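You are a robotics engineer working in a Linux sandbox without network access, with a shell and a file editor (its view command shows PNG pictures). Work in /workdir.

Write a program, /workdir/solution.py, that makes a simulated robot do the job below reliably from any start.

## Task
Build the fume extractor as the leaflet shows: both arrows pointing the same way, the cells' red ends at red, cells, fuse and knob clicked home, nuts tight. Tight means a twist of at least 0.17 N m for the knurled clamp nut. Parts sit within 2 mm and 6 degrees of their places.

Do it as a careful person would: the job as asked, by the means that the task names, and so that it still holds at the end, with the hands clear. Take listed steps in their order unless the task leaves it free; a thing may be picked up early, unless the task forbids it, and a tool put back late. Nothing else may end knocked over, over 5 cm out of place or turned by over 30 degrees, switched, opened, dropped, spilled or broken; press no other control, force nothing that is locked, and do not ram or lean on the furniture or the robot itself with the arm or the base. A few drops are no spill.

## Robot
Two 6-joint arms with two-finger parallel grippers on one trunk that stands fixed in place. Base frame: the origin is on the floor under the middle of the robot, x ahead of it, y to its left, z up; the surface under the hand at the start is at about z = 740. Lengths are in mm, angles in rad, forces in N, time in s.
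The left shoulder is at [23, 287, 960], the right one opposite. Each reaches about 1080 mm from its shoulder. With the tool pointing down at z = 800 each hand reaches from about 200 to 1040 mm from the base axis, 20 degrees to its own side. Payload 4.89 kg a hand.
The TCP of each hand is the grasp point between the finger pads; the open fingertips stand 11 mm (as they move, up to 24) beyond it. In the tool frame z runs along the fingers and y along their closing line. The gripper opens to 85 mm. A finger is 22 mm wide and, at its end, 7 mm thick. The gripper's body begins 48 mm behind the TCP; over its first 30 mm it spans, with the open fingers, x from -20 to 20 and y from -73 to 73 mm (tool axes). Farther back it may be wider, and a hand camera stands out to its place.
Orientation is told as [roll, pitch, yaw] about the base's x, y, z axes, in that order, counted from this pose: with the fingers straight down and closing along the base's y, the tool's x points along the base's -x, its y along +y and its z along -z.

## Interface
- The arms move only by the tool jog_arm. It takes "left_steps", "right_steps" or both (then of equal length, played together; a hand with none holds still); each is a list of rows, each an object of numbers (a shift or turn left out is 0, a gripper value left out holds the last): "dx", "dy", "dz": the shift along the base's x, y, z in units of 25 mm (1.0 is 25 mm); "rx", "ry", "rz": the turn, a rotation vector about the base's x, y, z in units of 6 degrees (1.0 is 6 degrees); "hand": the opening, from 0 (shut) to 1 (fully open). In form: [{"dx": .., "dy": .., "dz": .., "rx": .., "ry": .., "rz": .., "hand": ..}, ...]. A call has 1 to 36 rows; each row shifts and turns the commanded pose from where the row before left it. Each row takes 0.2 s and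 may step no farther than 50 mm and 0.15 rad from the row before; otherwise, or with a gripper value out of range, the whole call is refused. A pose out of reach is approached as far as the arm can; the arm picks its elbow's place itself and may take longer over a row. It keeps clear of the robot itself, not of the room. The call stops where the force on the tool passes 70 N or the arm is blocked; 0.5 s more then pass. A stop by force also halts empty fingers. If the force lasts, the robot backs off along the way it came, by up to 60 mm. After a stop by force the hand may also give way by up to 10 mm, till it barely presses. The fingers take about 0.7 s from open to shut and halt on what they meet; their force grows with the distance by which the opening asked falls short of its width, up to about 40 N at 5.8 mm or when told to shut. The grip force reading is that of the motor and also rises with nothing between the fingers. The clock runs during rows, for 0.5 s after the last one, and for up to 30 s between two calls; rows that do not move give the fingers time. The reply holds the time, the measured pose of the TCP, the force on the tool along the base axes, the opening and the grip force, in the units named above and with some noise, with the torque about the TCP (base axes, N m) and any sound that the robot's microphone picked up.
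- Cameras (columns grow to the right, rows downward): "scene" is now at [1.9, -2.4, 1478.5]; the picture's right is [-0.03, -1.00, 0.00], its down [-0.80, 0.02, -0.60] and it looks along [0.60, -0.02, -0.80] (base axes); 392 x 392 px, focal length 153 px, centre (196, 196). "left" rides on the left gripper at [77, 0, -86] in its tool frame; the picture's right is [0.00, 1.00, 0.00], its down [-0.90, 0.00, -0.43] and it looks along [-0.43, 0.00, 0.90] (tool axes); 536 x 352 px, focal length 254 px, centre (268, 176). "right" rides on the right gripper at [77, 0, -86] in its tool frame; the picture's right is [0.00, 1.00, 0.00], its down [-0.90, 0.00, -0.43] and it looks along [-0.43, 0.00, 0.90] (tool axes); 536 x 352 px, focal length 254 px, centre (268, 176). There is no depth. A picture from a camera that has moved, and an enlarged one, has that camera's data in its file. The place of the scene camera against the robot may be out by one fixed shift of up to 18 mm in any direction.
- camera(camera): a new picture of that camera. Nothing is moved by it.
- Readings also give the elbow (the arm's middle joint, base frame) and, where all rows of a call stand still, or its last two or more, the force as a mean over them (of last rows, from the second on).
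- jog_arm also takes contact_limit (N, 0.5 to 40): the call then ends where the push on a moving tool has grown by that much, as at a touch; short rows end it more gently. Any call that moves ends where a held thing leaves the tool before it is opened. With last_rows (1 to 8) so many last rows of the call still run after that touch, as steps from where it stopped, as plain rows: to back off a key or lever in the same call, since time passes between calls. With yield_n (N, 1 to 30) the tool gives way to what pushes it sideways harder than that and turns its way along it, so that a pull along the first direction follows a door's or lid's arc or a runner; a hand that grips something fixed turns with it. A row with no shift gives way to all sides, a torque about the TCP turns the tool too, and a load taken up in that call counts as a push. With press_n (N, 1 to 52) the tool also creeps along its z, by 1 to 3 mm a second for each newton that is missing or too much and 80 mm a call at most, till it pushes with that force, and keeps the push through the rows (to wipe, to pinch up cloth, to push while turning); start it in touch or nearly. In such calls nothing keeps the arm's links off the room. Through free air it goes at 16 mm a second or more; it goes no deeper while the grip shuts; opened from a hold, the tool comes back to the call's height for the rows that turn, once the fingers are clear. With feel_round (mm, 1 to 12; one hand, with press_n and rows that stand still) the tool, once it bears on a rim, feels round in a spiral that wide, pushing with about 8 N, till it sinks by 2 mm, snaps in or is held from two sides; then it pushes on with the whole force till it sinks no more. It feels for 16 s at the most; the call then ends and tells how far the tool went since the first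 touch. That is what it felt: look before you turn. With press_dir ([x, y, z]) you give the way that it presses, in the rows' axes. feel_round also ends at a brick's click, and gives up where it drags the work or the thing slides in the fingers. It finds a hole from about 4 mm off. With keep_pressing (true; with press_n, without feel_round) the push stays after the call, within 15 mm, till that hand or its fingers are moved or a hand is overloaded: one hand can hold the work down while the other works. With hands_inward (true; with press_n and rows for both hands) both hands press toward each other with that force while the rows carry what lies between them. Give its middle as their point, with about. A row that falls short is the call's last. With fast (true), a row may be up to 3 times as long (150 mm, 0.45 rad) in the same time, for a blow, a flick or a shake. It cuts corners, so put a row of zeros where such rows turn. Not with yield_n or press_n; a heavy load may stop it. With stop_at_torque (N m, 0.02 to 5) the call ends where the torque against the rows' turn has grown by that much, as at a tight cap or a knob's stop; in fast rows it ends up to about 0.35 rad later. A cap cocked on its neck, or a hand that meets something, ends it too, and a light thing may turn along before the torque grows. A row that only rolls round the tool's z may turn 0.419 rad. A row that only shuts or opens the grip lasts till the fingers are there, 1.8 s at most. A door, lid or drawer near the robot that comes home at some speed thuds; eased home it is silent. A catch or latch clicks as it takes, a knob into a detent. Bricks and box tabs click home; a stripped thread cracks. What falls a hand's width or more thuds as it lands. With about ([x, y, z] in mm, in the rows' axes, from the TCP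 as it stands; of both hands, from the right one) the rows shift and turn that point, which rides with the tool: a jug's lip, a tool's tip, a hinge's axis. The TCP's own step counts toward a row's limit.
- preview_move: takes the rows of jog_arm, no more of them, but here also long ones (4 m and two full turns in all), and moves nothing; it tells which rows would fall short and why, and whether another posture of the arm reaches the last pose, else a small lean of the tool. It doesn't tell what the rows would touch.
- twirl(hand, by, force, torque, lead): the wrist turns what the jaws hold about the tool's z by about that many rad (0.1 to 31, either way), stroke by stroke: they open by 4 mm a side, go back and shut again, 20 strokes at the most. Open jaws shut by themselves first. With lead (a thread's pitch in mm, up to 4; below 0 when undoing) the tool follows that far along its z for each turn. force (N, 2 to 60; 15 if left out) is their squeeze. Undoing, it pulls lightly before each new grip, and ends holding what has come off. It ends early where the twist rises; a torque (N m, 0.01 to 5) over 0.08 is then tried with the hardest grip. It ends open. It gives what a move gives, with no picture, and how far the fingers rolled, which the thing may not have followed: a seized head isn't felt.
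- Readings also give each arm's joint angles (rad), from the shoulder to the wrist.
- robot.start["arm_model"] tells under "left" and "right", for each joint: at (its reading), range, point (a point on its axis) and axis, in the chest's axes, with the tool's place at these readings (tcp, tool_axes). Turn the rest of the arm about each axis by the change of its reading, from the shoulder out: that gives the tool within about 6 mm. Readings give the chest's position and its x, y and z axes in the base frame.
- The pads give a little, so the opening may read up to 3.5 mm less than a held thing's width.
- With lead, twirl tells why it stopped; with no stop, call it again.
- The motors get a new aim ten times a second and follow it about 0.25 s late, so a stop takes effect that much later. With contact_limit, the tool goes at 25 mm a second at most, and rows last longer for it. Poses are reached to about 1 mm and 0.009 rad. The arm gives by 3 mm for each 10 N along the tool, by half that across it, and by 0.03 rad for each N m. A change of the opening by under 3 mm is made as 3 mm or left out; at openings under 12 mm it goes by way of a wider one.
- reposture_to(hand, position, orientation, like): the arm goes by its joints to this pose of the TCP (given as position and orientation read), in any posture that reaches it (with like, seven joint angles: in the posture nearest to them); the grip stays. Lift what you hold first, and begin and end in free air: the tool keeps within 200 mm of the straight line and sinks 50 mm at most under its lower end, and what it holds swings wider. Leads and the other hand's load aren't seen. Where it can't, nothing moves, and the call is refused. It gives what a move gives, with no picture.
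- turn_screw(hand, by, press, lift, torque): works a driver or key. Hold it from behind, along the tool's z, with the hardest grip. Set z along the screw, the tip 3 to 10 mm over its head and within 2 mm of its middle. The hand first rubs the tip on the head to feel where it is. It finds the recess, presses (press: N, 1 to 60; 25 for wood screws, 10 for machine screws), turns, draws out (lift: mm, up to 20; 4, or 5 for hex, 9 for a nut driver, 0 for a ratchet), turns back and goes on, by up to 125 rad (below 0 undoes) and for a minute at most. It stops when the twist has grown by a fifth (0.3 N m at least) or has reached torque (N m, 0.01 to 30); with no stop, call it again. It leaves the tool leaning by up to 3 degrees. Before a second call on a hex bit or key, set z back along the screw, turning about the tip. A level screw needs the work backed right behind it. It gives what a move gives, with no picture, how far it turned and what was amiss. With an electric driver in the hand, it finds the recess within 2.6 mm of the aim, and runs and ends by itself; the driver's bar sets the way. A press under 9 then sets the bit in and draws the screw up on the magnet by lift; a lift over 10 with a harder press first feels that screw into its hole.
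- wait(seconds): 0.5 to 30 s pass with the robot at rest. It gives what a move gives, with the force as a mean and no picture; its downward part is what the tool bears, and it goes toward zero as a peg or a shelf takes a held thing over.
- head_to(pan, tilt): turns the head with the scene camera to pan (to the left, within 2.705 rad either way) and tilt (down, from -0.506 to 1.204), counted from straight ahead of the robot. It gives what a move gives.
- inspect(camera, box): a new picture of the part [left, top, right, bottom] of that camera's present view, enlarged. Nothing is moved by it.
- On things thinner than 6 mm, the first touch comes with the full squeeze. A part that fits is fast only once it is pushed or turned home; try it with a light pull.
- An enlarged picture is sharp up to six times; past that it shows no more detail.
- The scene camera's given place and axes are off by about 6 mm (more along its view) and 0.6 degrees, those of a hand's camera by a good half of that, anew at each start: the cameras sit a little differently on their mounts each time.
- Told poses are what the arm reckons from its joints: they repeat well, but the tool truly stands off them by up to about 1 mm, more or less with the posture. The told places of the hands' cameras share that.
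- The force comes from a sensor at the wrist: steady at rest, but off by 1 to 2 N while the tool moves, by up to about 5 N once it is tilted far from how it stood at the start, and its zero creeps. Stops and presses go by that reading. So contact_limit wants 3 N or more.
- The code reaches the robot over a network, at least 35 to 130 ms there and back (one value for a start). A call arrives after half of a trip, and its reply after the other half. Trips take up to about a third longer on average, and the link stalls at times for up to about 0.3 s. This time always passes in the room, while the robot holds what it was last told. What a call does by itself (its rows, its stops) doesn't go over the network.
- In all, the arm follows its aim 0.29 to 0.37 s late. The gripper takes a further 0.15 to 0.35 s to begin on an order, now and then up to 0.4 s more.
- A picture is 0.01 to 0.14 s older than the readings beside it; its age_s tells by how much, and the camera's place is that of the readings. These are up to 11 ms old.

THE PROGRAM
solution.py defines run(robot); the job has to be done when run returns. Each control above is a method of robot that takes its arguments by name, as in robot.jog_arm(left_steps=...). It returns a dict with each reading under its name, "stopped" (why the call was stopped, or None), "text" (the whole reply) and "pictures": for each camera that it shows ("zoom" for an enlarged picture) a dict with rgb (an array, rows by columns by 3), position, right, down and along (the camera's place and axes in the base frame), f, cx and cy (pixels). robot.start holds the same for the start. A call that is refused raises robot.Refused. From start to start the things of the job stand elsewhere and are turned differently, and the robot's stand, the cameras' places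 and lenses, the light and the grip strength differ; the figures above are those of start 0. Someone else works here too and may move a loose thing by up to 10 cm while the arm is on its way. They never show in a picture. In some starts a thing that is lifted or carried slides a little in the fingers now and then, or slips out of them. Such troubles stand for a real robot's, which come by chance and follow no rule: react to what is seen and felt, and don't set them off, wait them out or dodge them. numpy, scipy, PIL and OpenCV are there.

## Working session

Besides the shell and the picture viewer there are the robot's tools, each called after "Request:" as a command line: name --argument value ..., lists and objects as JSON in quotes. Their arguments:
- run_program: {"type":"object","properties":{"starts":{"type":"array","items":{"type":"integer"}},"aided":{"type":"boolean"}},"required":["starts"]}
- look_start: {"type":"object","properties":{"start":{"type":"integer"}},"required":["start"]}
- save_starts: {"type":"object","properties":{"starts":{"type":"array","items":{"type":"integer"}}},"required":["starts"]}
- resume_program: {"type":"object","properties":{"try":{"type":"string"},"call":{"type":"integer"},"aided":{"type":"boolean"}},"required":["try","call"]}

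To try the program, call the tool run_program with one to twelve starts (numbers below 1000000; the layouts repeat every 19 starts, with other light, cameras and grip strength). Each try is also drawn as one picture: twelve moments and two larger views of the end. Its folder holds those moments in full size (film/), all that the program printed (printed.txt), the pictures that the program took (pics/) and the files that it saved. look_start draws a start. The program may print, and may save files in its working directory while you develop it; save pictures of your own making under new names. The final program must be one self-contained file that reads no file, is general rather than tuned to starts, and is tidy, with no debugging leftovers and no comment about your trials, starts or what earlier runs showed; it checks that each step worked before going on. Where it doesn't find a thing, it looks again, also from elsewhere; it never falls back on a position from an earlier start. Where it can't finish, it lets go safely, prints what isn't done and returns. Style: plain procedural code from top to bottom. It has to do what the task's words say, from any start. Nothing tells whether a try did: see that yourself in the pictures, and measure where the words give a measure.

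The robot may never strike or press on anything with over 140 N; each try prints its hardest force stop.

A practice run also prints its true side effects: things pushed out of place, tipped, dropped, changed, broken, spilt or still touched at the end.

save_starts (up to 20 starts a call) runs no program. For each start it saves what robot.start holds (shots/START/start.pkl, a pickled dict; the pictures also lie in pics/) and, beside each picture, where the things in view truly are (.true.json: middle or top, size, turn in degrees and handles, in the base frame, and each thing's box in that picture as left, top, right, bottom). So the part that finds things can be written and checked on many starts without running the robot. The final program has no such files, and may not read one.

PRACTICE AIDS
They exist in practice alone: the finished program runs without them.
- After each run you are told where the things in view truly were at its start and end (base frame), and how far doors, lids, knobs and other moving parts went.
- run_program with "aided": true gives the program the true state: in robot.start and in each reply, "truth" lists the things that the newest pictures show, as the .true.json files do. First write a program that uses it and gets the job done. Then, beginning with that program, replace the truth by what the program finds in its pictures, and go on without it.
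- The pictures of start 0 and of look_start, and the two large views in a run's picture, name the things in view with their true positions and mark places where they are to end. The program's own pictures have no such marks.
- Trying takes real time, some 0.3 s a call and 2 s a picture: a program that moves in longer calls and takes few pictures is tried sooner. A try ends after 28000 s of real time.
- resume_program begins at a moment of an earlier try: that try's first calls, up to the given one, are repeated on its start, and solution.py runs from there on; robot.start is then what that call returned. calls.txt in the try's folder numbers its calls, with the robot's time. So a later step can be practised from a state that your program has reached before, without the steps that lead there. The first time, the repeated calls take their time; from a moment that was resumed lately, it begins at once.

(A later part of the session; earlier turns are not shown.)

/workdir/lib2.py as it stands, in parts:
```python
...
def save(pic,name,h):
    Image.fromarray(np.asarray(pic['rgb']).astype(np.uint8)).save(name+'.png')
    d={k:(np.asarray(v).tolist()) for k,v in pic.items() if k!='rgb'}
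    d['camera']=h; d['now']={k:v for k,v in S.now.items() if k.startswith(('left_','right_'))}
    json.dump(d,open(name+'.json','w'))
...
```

View /workdir/runs/048_start144/film.png

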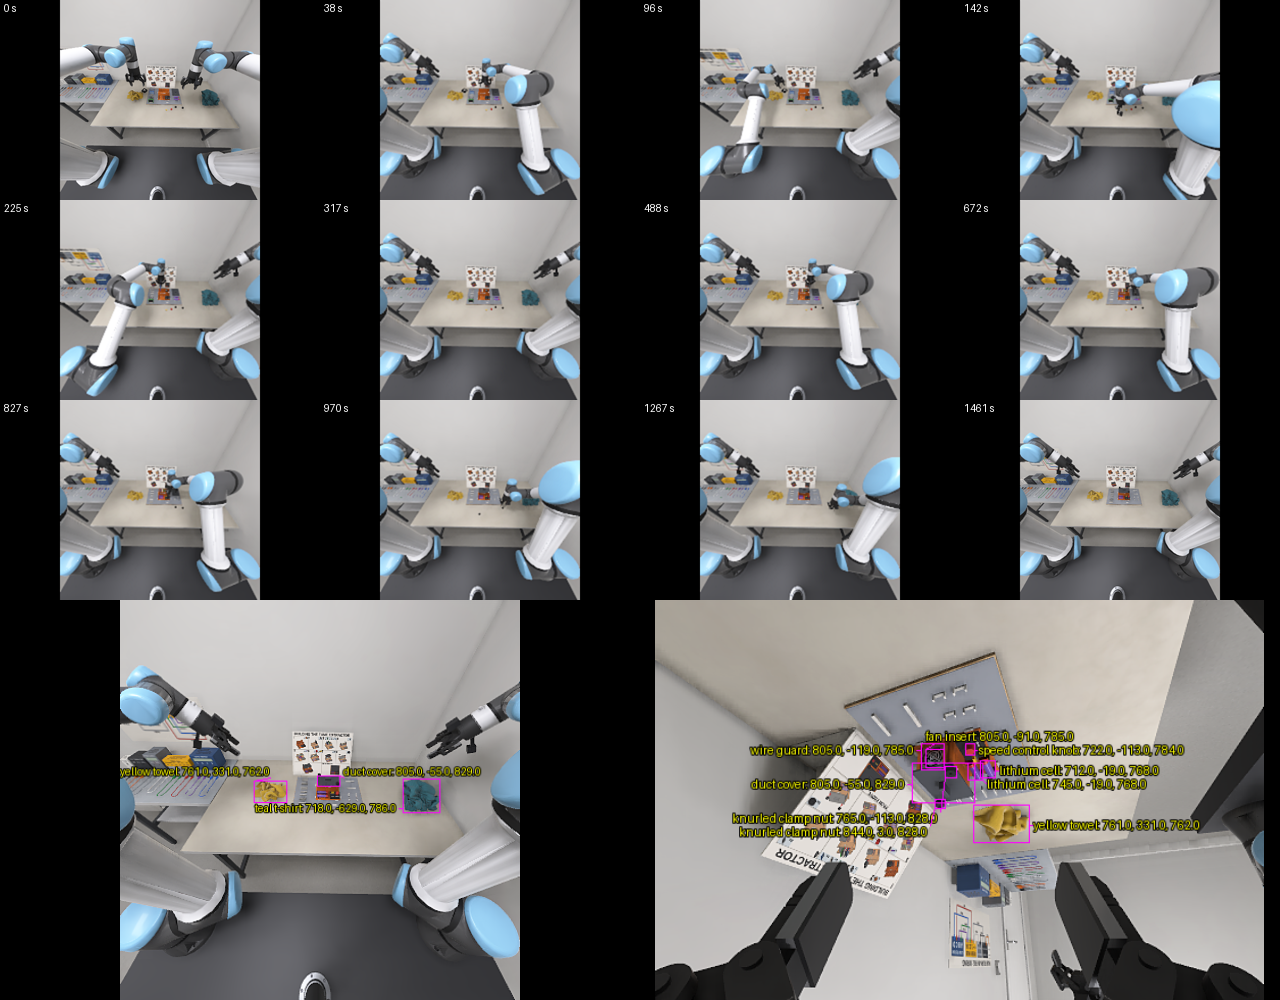

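```bash
cd /workdir; d=runs/048_start144/pics; python3 - <<'E'
import sys
sys.path.insert(0,'/workdir')
from PIL import Image, ImageDraw
d='/workdir/runs/048_start144/pics/'
def sheet(out,files,cols=4,w=400,h=300):
    rows=(len(files)+cols-1)//cols
    W=Image.new('RGB',(w*cols,h*rows))
    for k,f in enumerate(files):
        im=Image.open(f).convert('RGB'); im.thumbnail((w,h),Image.LANCZOS)
        ImageDraw.Draw(im).text((3,3),f.split('/')[-1],fill=(255,255,0))
        W.paste(im,((k%cols)*w,(k//cols)*h))
    W.save(out)
sheet('/workdir/m144.jpg',[d+n+'_zoom.png' for n in '199 200 202 233 235 236 281 282 286 303 306 308 325 328 369 370 659 662 680 682'.split()])
E
```

```text
(no output)
```

View /workdir/m144.jpg

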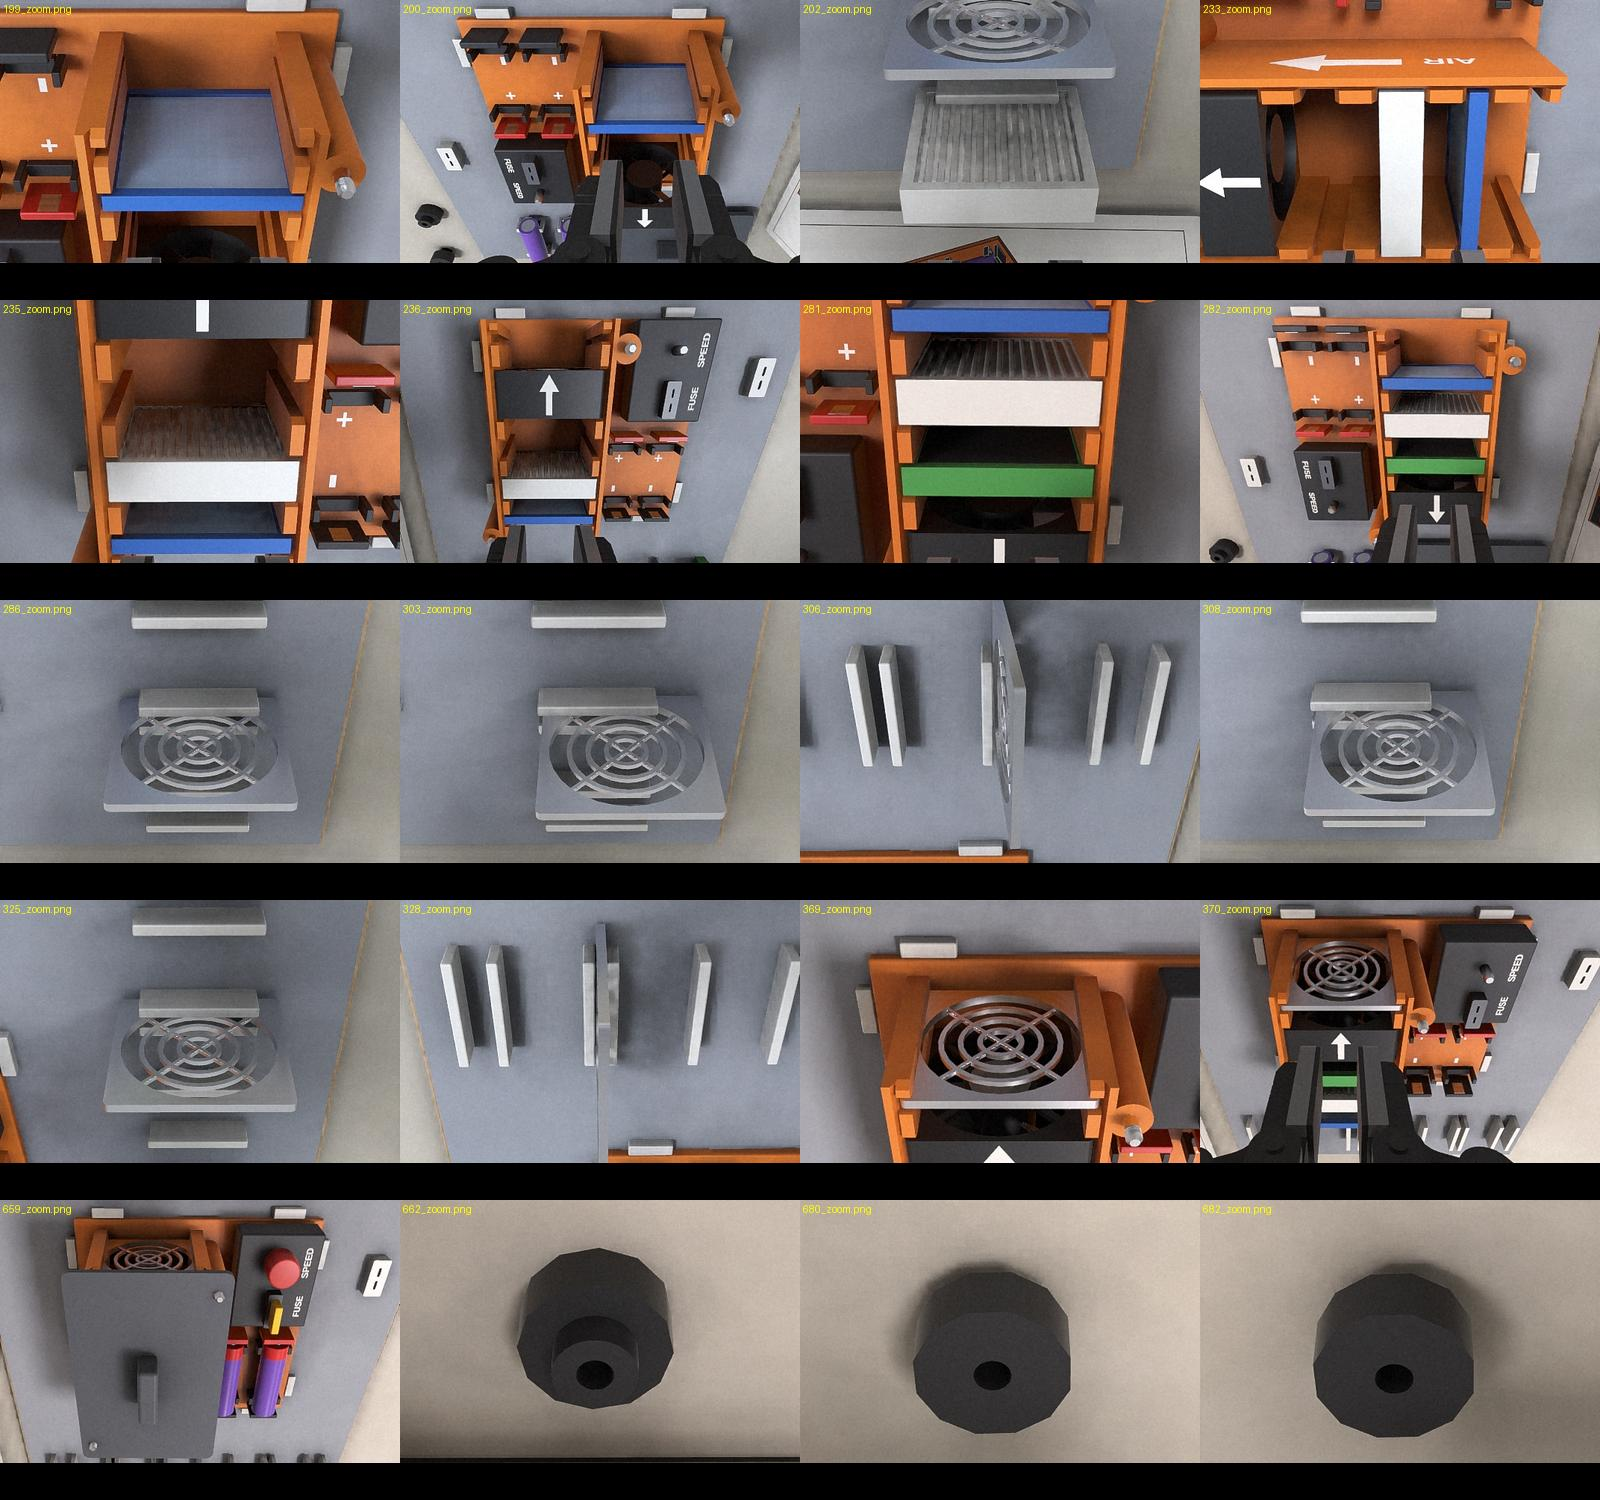

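```bash
cd /workdir; cat > sheet.py <<'E'
import sys,glob
from PIL import Image, ImageDraw
def sheet(out,files,cols=4,w=400,h=265):
    rows=(len(files)+cols-1)//cols
    W=Image.new('RGB',(w*cols,h*rows))
    for k,f in enumerate(files):
        im=Image.open(f).convert('RGB'); im.thumbnail((w,h),Image.LANCZOS)
        ImageDraw.Draw(im).text((3,3),f.split('/')[-1],fill=(255,255,0))
        W.paste(im,((k%cols)*w,(k//cols)*h))
    W.save(out)
if __name__=='__main__':
    d=sys.argv[2]
    sheet(sys.argv[1],[glob.glob(d+'/pics/%03d_*.png'%int(n))[0] for n in sys.argv[3:]])
E
python3 sheet.py m144b.jpg runs/048_start144 662 664 667 680 682 686 689 691 693 694 698 701 703 705 709 722 724 727 733 745 756 758 759 762 764 767 776 809 811 812; sed -n '595,700p' runs/048_start144/calls.txt | grep -v inspect | tr '\n' ';'
```

```text
597 901.1 s jog_arm;598 903.2 s jog_arm;599 904.5 s jog_arm;600 905.7 s jog_arm;601 907.0 s jog_arm;602 910.6 s jog_arm;604 914.4 s jog_arm;607 921.5 s jog_arm;609 925.3 s jog_arm;611 935.4 s jog_arm;612 938.1 s jog_arm;614 939.2 s jog_arm;615 941.3 s jog_arm;616 942.8 s jog_arm;617 944.3 s jog_arm;618 945.3 s jog_arm;619 949.6 s jog_arm;620 952.1 s jog_arm;621 954.3 s jog_arm;622 955.9 s jog_arm;623 957.1 s jog_arm;624 958.4 s jog_arm;625 960.9 s jog_arm;627 964.7 s jog_arm;629 970.2 s jog_arm;630 972.8 s jog_arm;632 974.2 s jog_arm;633 975.8 s jog_arm;635 979.6 s jog_arm;637 991.7 s jog_arm;638 991.8 s camera;642 998.4 s jog_arm;643 998.5 s camera;644 1002.1 s jog_arm;645 1004.9 s jog_arm;646 1004.9 s camera;647 1008.6 s jog_arm;649 1012.4 s jog_arm;651 1019.4 s jog_arm;652 1022.1 s jog_arm;654 1023.2 s jog_arm;655 1025.3 s jog_arm;656 1026.7 s jog_arm;657 1028.2 s jog_arm;658 1029.2 s jog_arm;659 1033.2 s jog_arm;660 1035.8 s jog_arm;661 1038.0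 s jog_arm;662 1039.5 s jog_arm;663 1040.7 s jog_arm;664 1042.0 s jog_arm;665 1044.3 s jog_arm;667 1048.1 s jog_arm;669 1052.4 s jog_arm;670 1055.1 s jog_arm;672 1056.2 s jog_arm;673 1058.3 s jog_arm;674 1059.9 s jog_arm;675 1061.4 s jog_arm;676 1064.2 s jog_arm;680 1065.9 s jog_arm;681 1067.7 s jog_arm;685 1069.3 s jog_arm;686 1071.0 s jog_arm;690 1073.7 s jog_arm;691 1138.8 s twirl;692 1203.1 s twirl;693 1228.5 s twirl;694 1229.5 s jog_arm;695 1230.8 s jog_arm;696 1232.1 s jog_arm;697 1235.3 s jog_arm;699 1239.0 s jog_arm;
```

View /workdir/m144b.jpg

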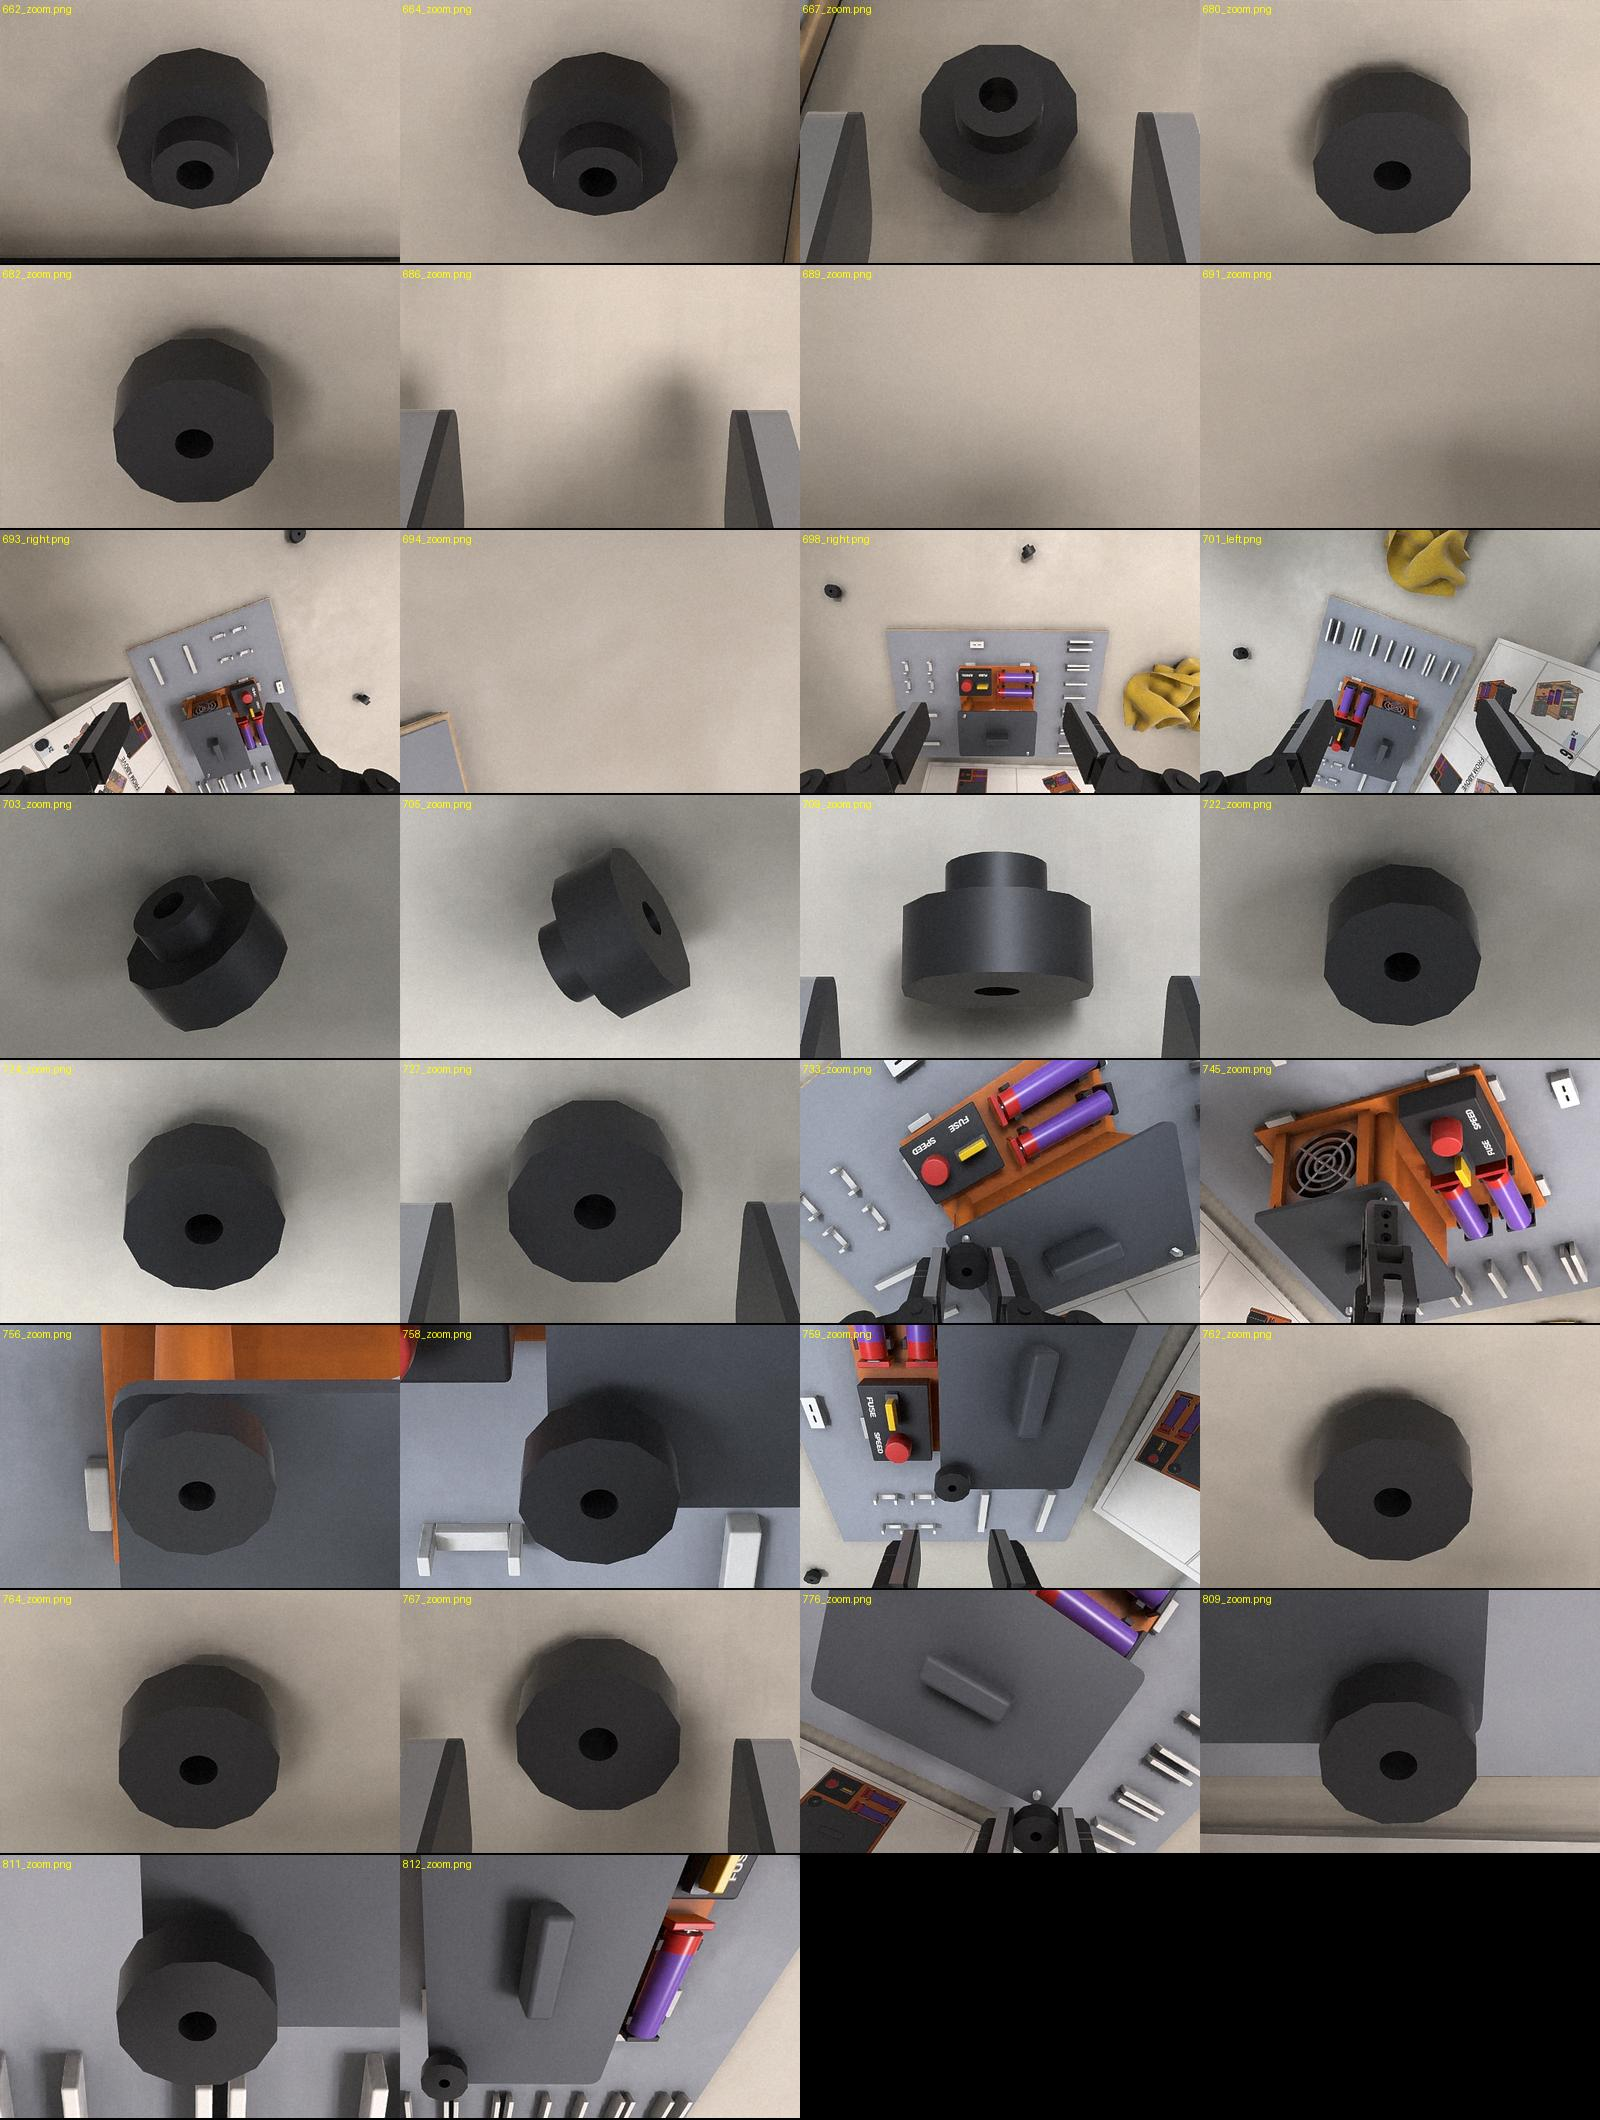

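```bash
cd /workdir; python3 - <<'E'
import glob,os,re
from PIL import Image, ImageDraw
import sys
sys.path.insert(0,'.')
from sheet import sheet
for s in (139,140,143,146):
    d=f'runs/048_start{s}/pics'
    fs=sorted(glob.glob(d+'/*.png'),key=lambda f:int(os.path.basename(f).split('_')[0]))
    n=[int(os.path.basename(f).split('_')[0]) for f in fs]
    # keep first picture of each consecutive burst, and only one burst out of each in-hand series
    keep=[]
    for i,f in enumerate(fs):
        if n[i]<70: continue
        if i and n[i]-n[i-1]==1 and 'zoom' in f and 'zoom' in fs[i-1]: continue
        keep.append(f)
    print(s,len(fs),len(keep),[os.path.basename(f) for f in fs if 'zoom' not in f])
    sheet(f'ms{s}.jpg',keep,cols=14,w=142,h=96)
E
```

```text
139 306 138 ['000_scene.png', '000_left.png', '000_right.png', '003_left.png', '004_right.png', '037_right.png', '055_right.png', '063_left.png', '071_right.png', '080_left.png']
140 382 160 ['000_scene.png', '000_left.png', '000_right.png', '003_left.png', '004_right.png', '037_right.png', '051_right.png', '063_left.png', '071_right.png', '080_left.png', '193_right.png', '208_right.png', '222_left.png', '228_right.png', '237_left.png', '244_left.png', '253_left.png', '440_right.png', '455_right.png', '465_left.png']
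143 344 147 ['000_scene.png', '000_left.png', '000_right.png', '003_left.png', '004_right.png', '037_right.png', '053_right.png', '063_left.png', '103_right.png', '125_right.png', '144_left.png']
146 300 130 ['000_scene.png', '000_left.png', '000_right.png', '003_left.png', '004_right.png', '037_right.png', '054_right.png', '064_left.png']
```

View /workdir/ms139.jpg

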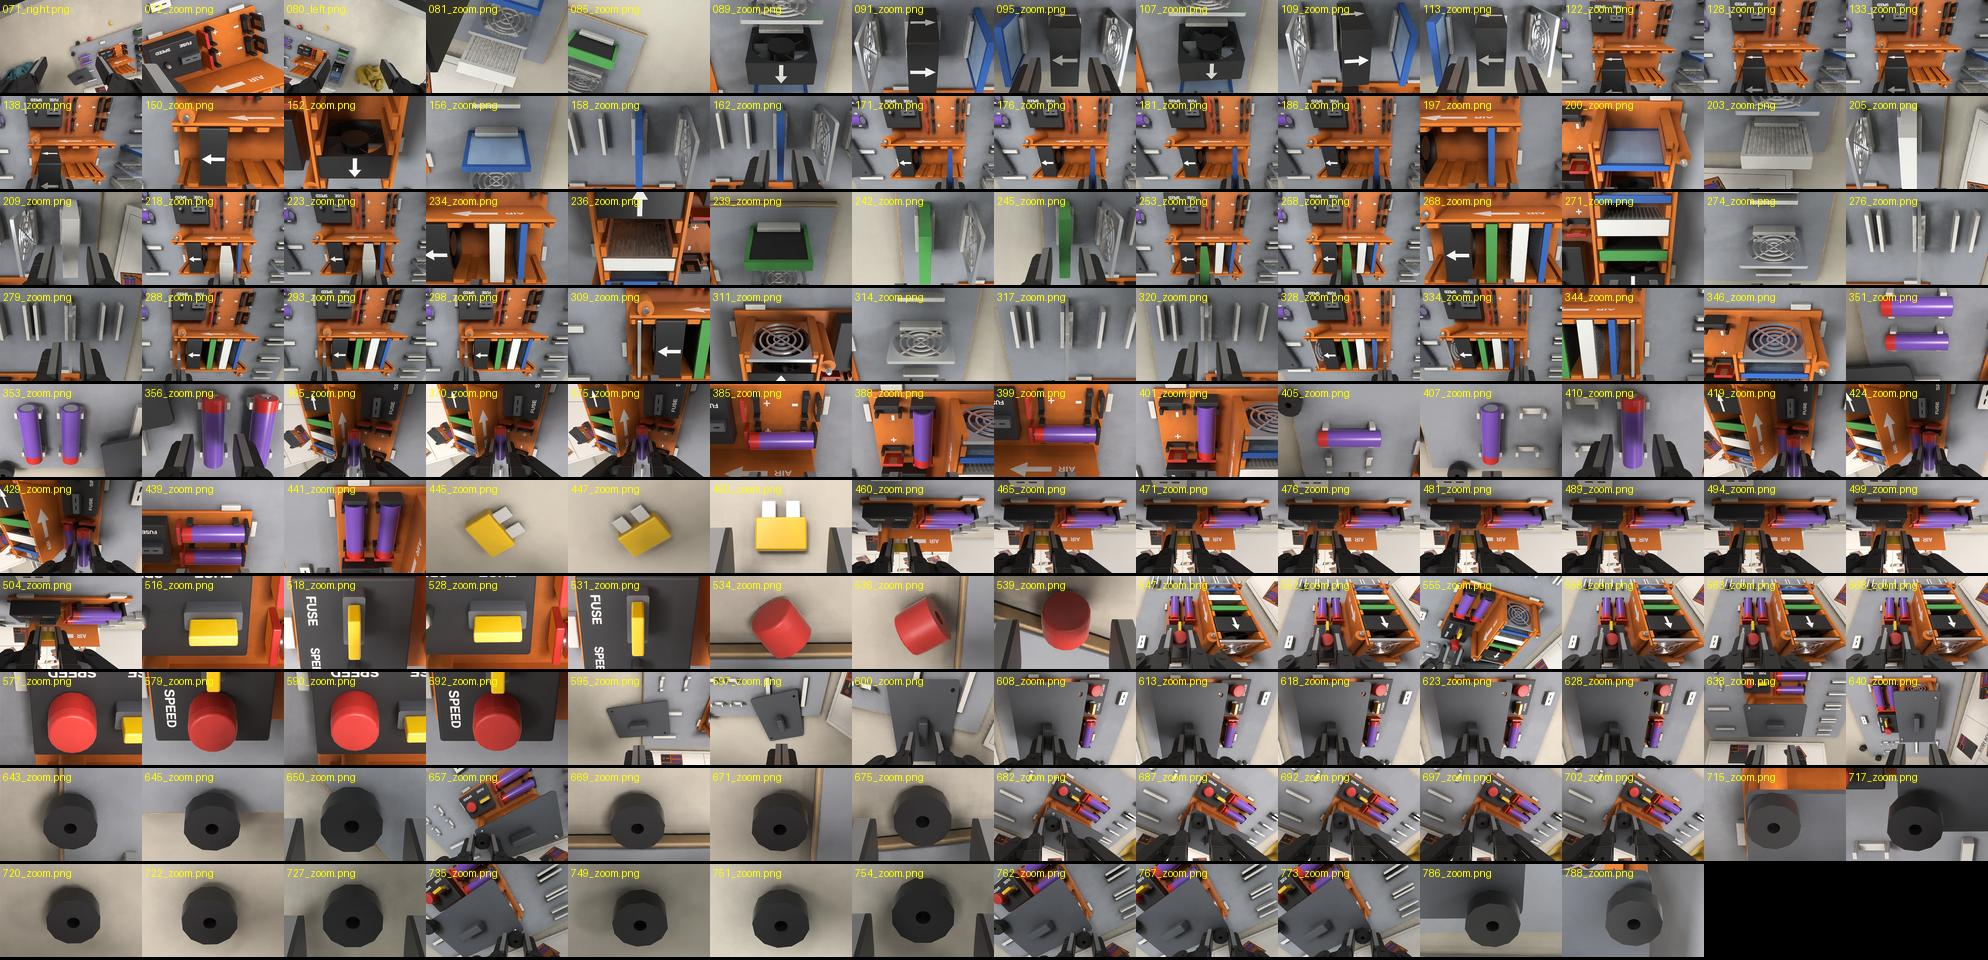

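View /workdir/ms140.jpg

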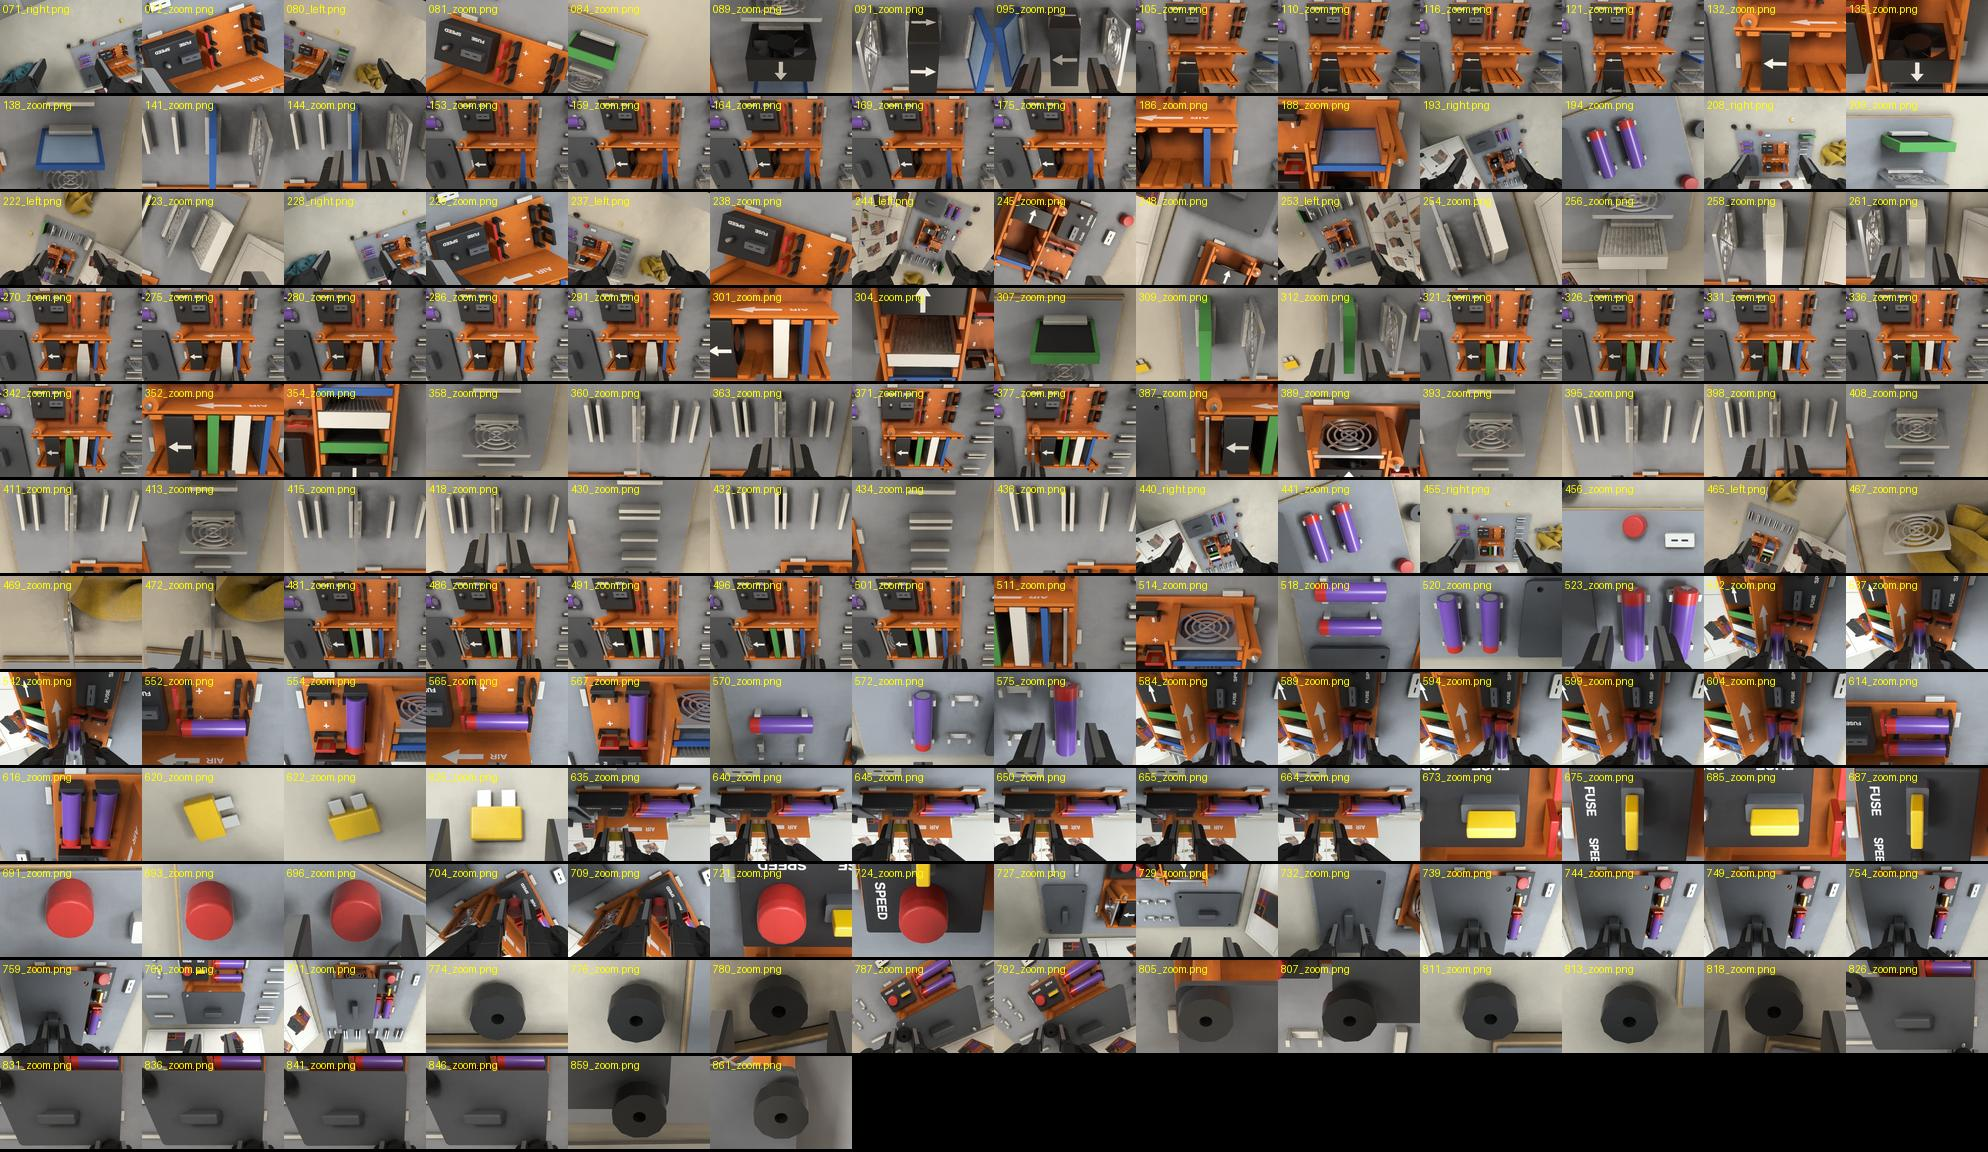

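View /workdir/ms143.jpg

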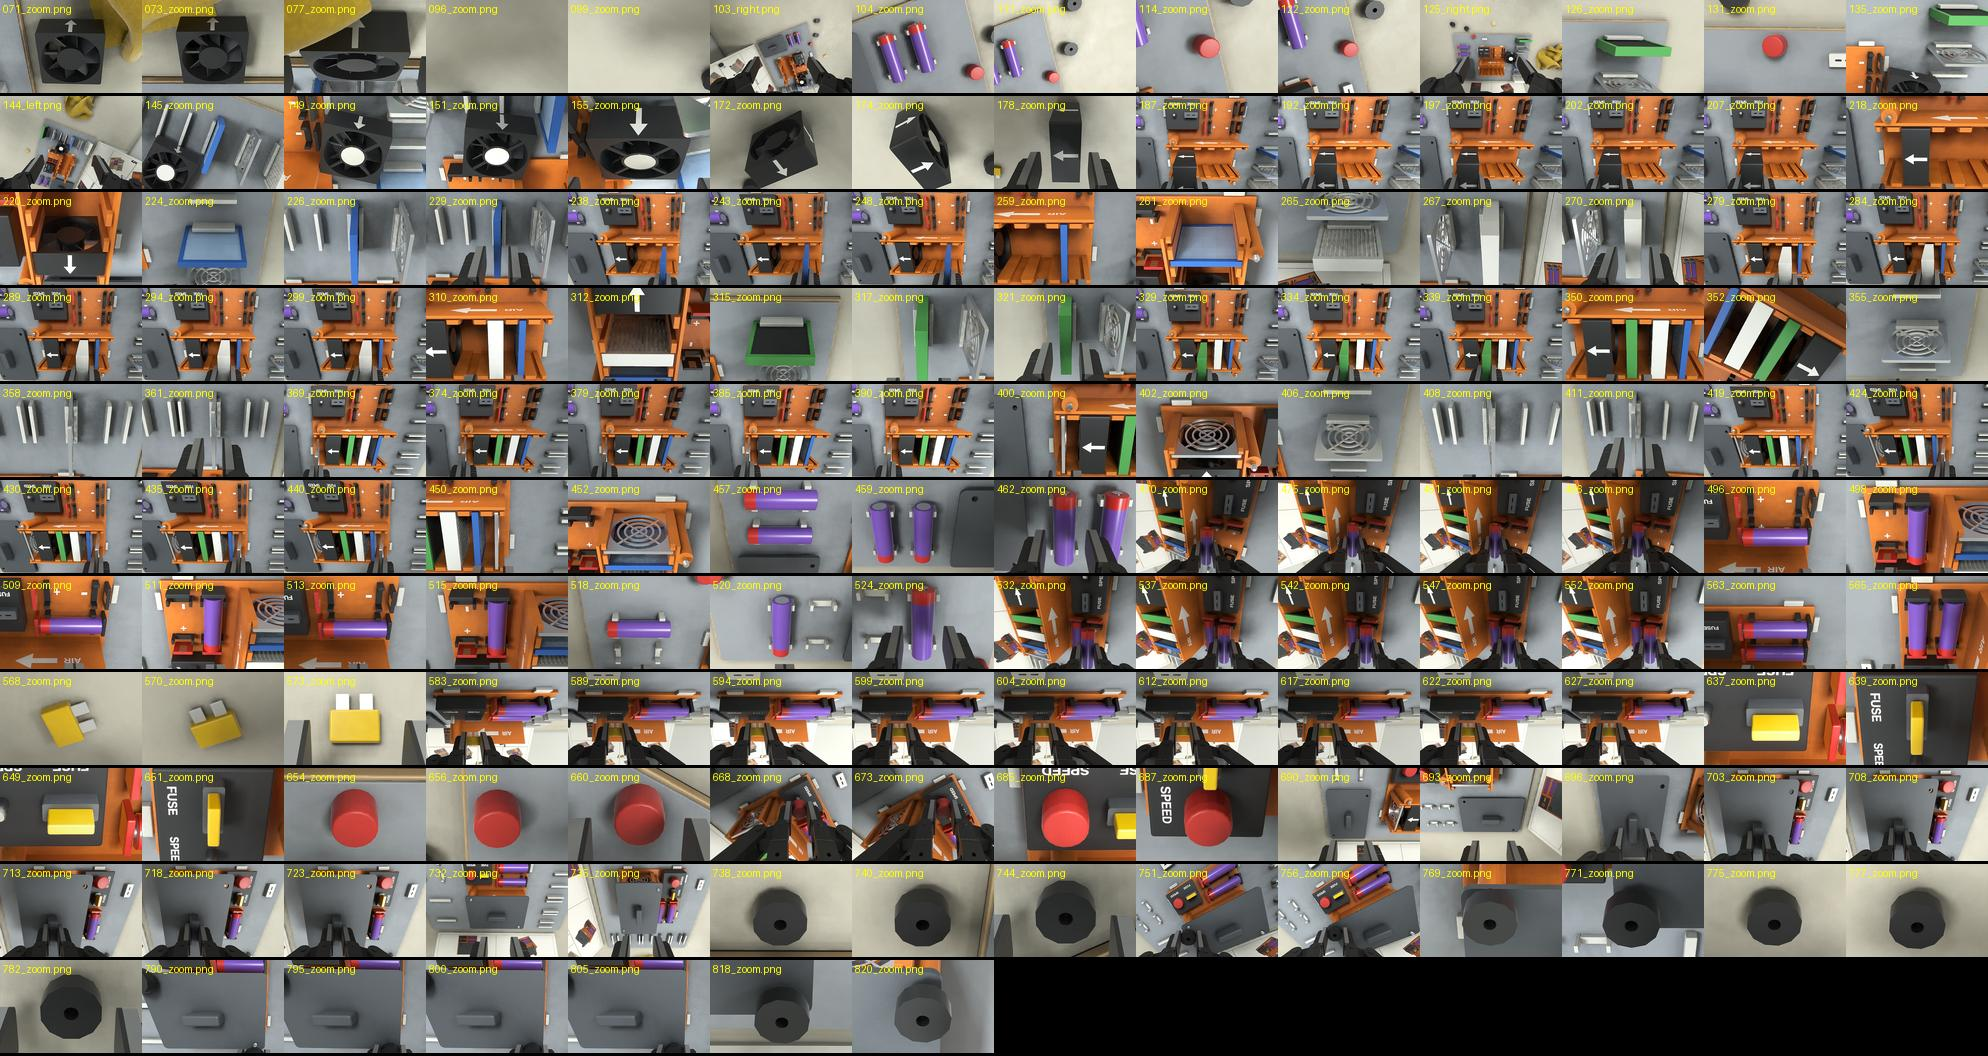

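View /workdir/ms146.jpg

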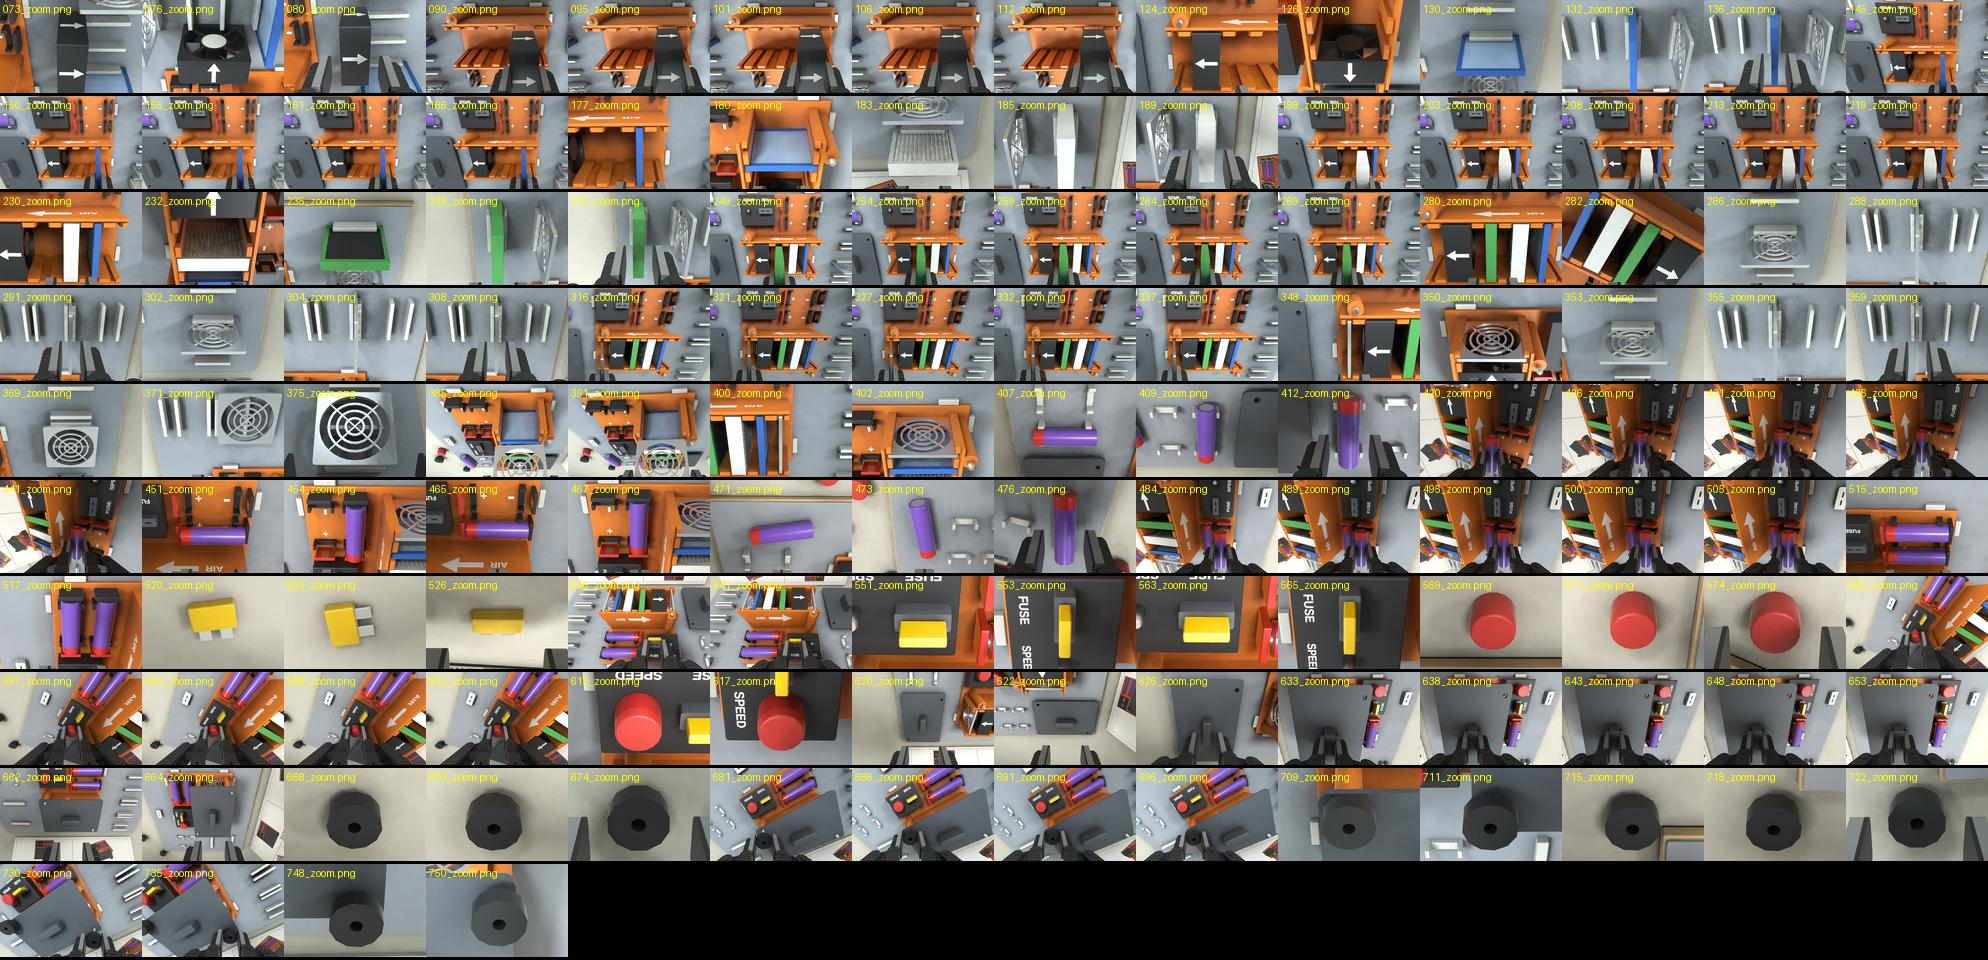

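```bash
cd /workdir; md5sum solution.py final_candidate1.txt; python3 -m py_compile solution.py && echo compiles; for d in runs/039_start* runs/048_start*; do echo "$d calls=$(grep -c '' $d/calls.txt) cams=$(grep -c ' camera$' $d/calls.txt) same=$(cmp -s $d/solution.py solution.py && echo y || echo n) $(tail -1 $d/printed.txt)"; done
```

```text
ab89493773f5392018e28141532a6e13  solution.py
ab89493773f5392018e28141532a6e13  final_candidate1.txt
compiles
runs/039_start112 calls=694 cams=5 same=y The fume extractor is built.
runs/039_start113 calls=648 cams=5 same=y The fume extractor is built.
runs/039_start114 calls=728 cams=5 same=y The fume extractor is built.
runs/039_start115 calls=683 cams=5 same=y The fume extractor is built.
runs/039_start116 calls=684 cams=5 same=y The fume extractor is built.
runs/039_start117 calls=674 cams=8 same=y The fume extractor is built.
runs/039_start118 calls=685 cams=8 same=y The fume extractor is built.
runs/039_start119 calls=626 cams=5 same=y The fume extractor is built.
runs/039_start120 calls=638 cams=5 same=y The fume extractor is built.
runs/039_start121 calls=645 cams=5 same=y The fume extractor is built.
runs/039_start122 calls=678 cams=8 same=y The fume extractor is built.
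runs/039_start123 calls=682 cams=5 same=y The fume extractor is built.
runs/048_start136 calls=625 cams=5 same=y The fume extractor is built.
runs/048_start137 calls=634 cams=5 same=y The fume extractor is built.
runs/048_start138 calls=642 cams=5 same=y The fume extractor is built.
runs/048_start139 calls=731 cams=7 same=y The fume extractor is built.
runs/048_start140 calls=803 cams=17 same=y The fume extractor is built.
runs/048_start141 calls=639 cams=5 same=y The fume extractor is built.
runs/048_start142 calls=662 cams=5 same=y The fume extractor is built.
runs/048_start143 calls=763 cams=8 same=y The fume extractor is built.
runs/048_start144 calls=752 cams=8 same=y The fume extractor is built.
runs/048_start145 calls=642 cams=5 same=y The fume extractor is built.
runs/048_start146 calls=694 cams=5 same=y The fume extractor is built.
runs/048_start147 calls=643 cams=5 same=y The fume extractor is built.
```

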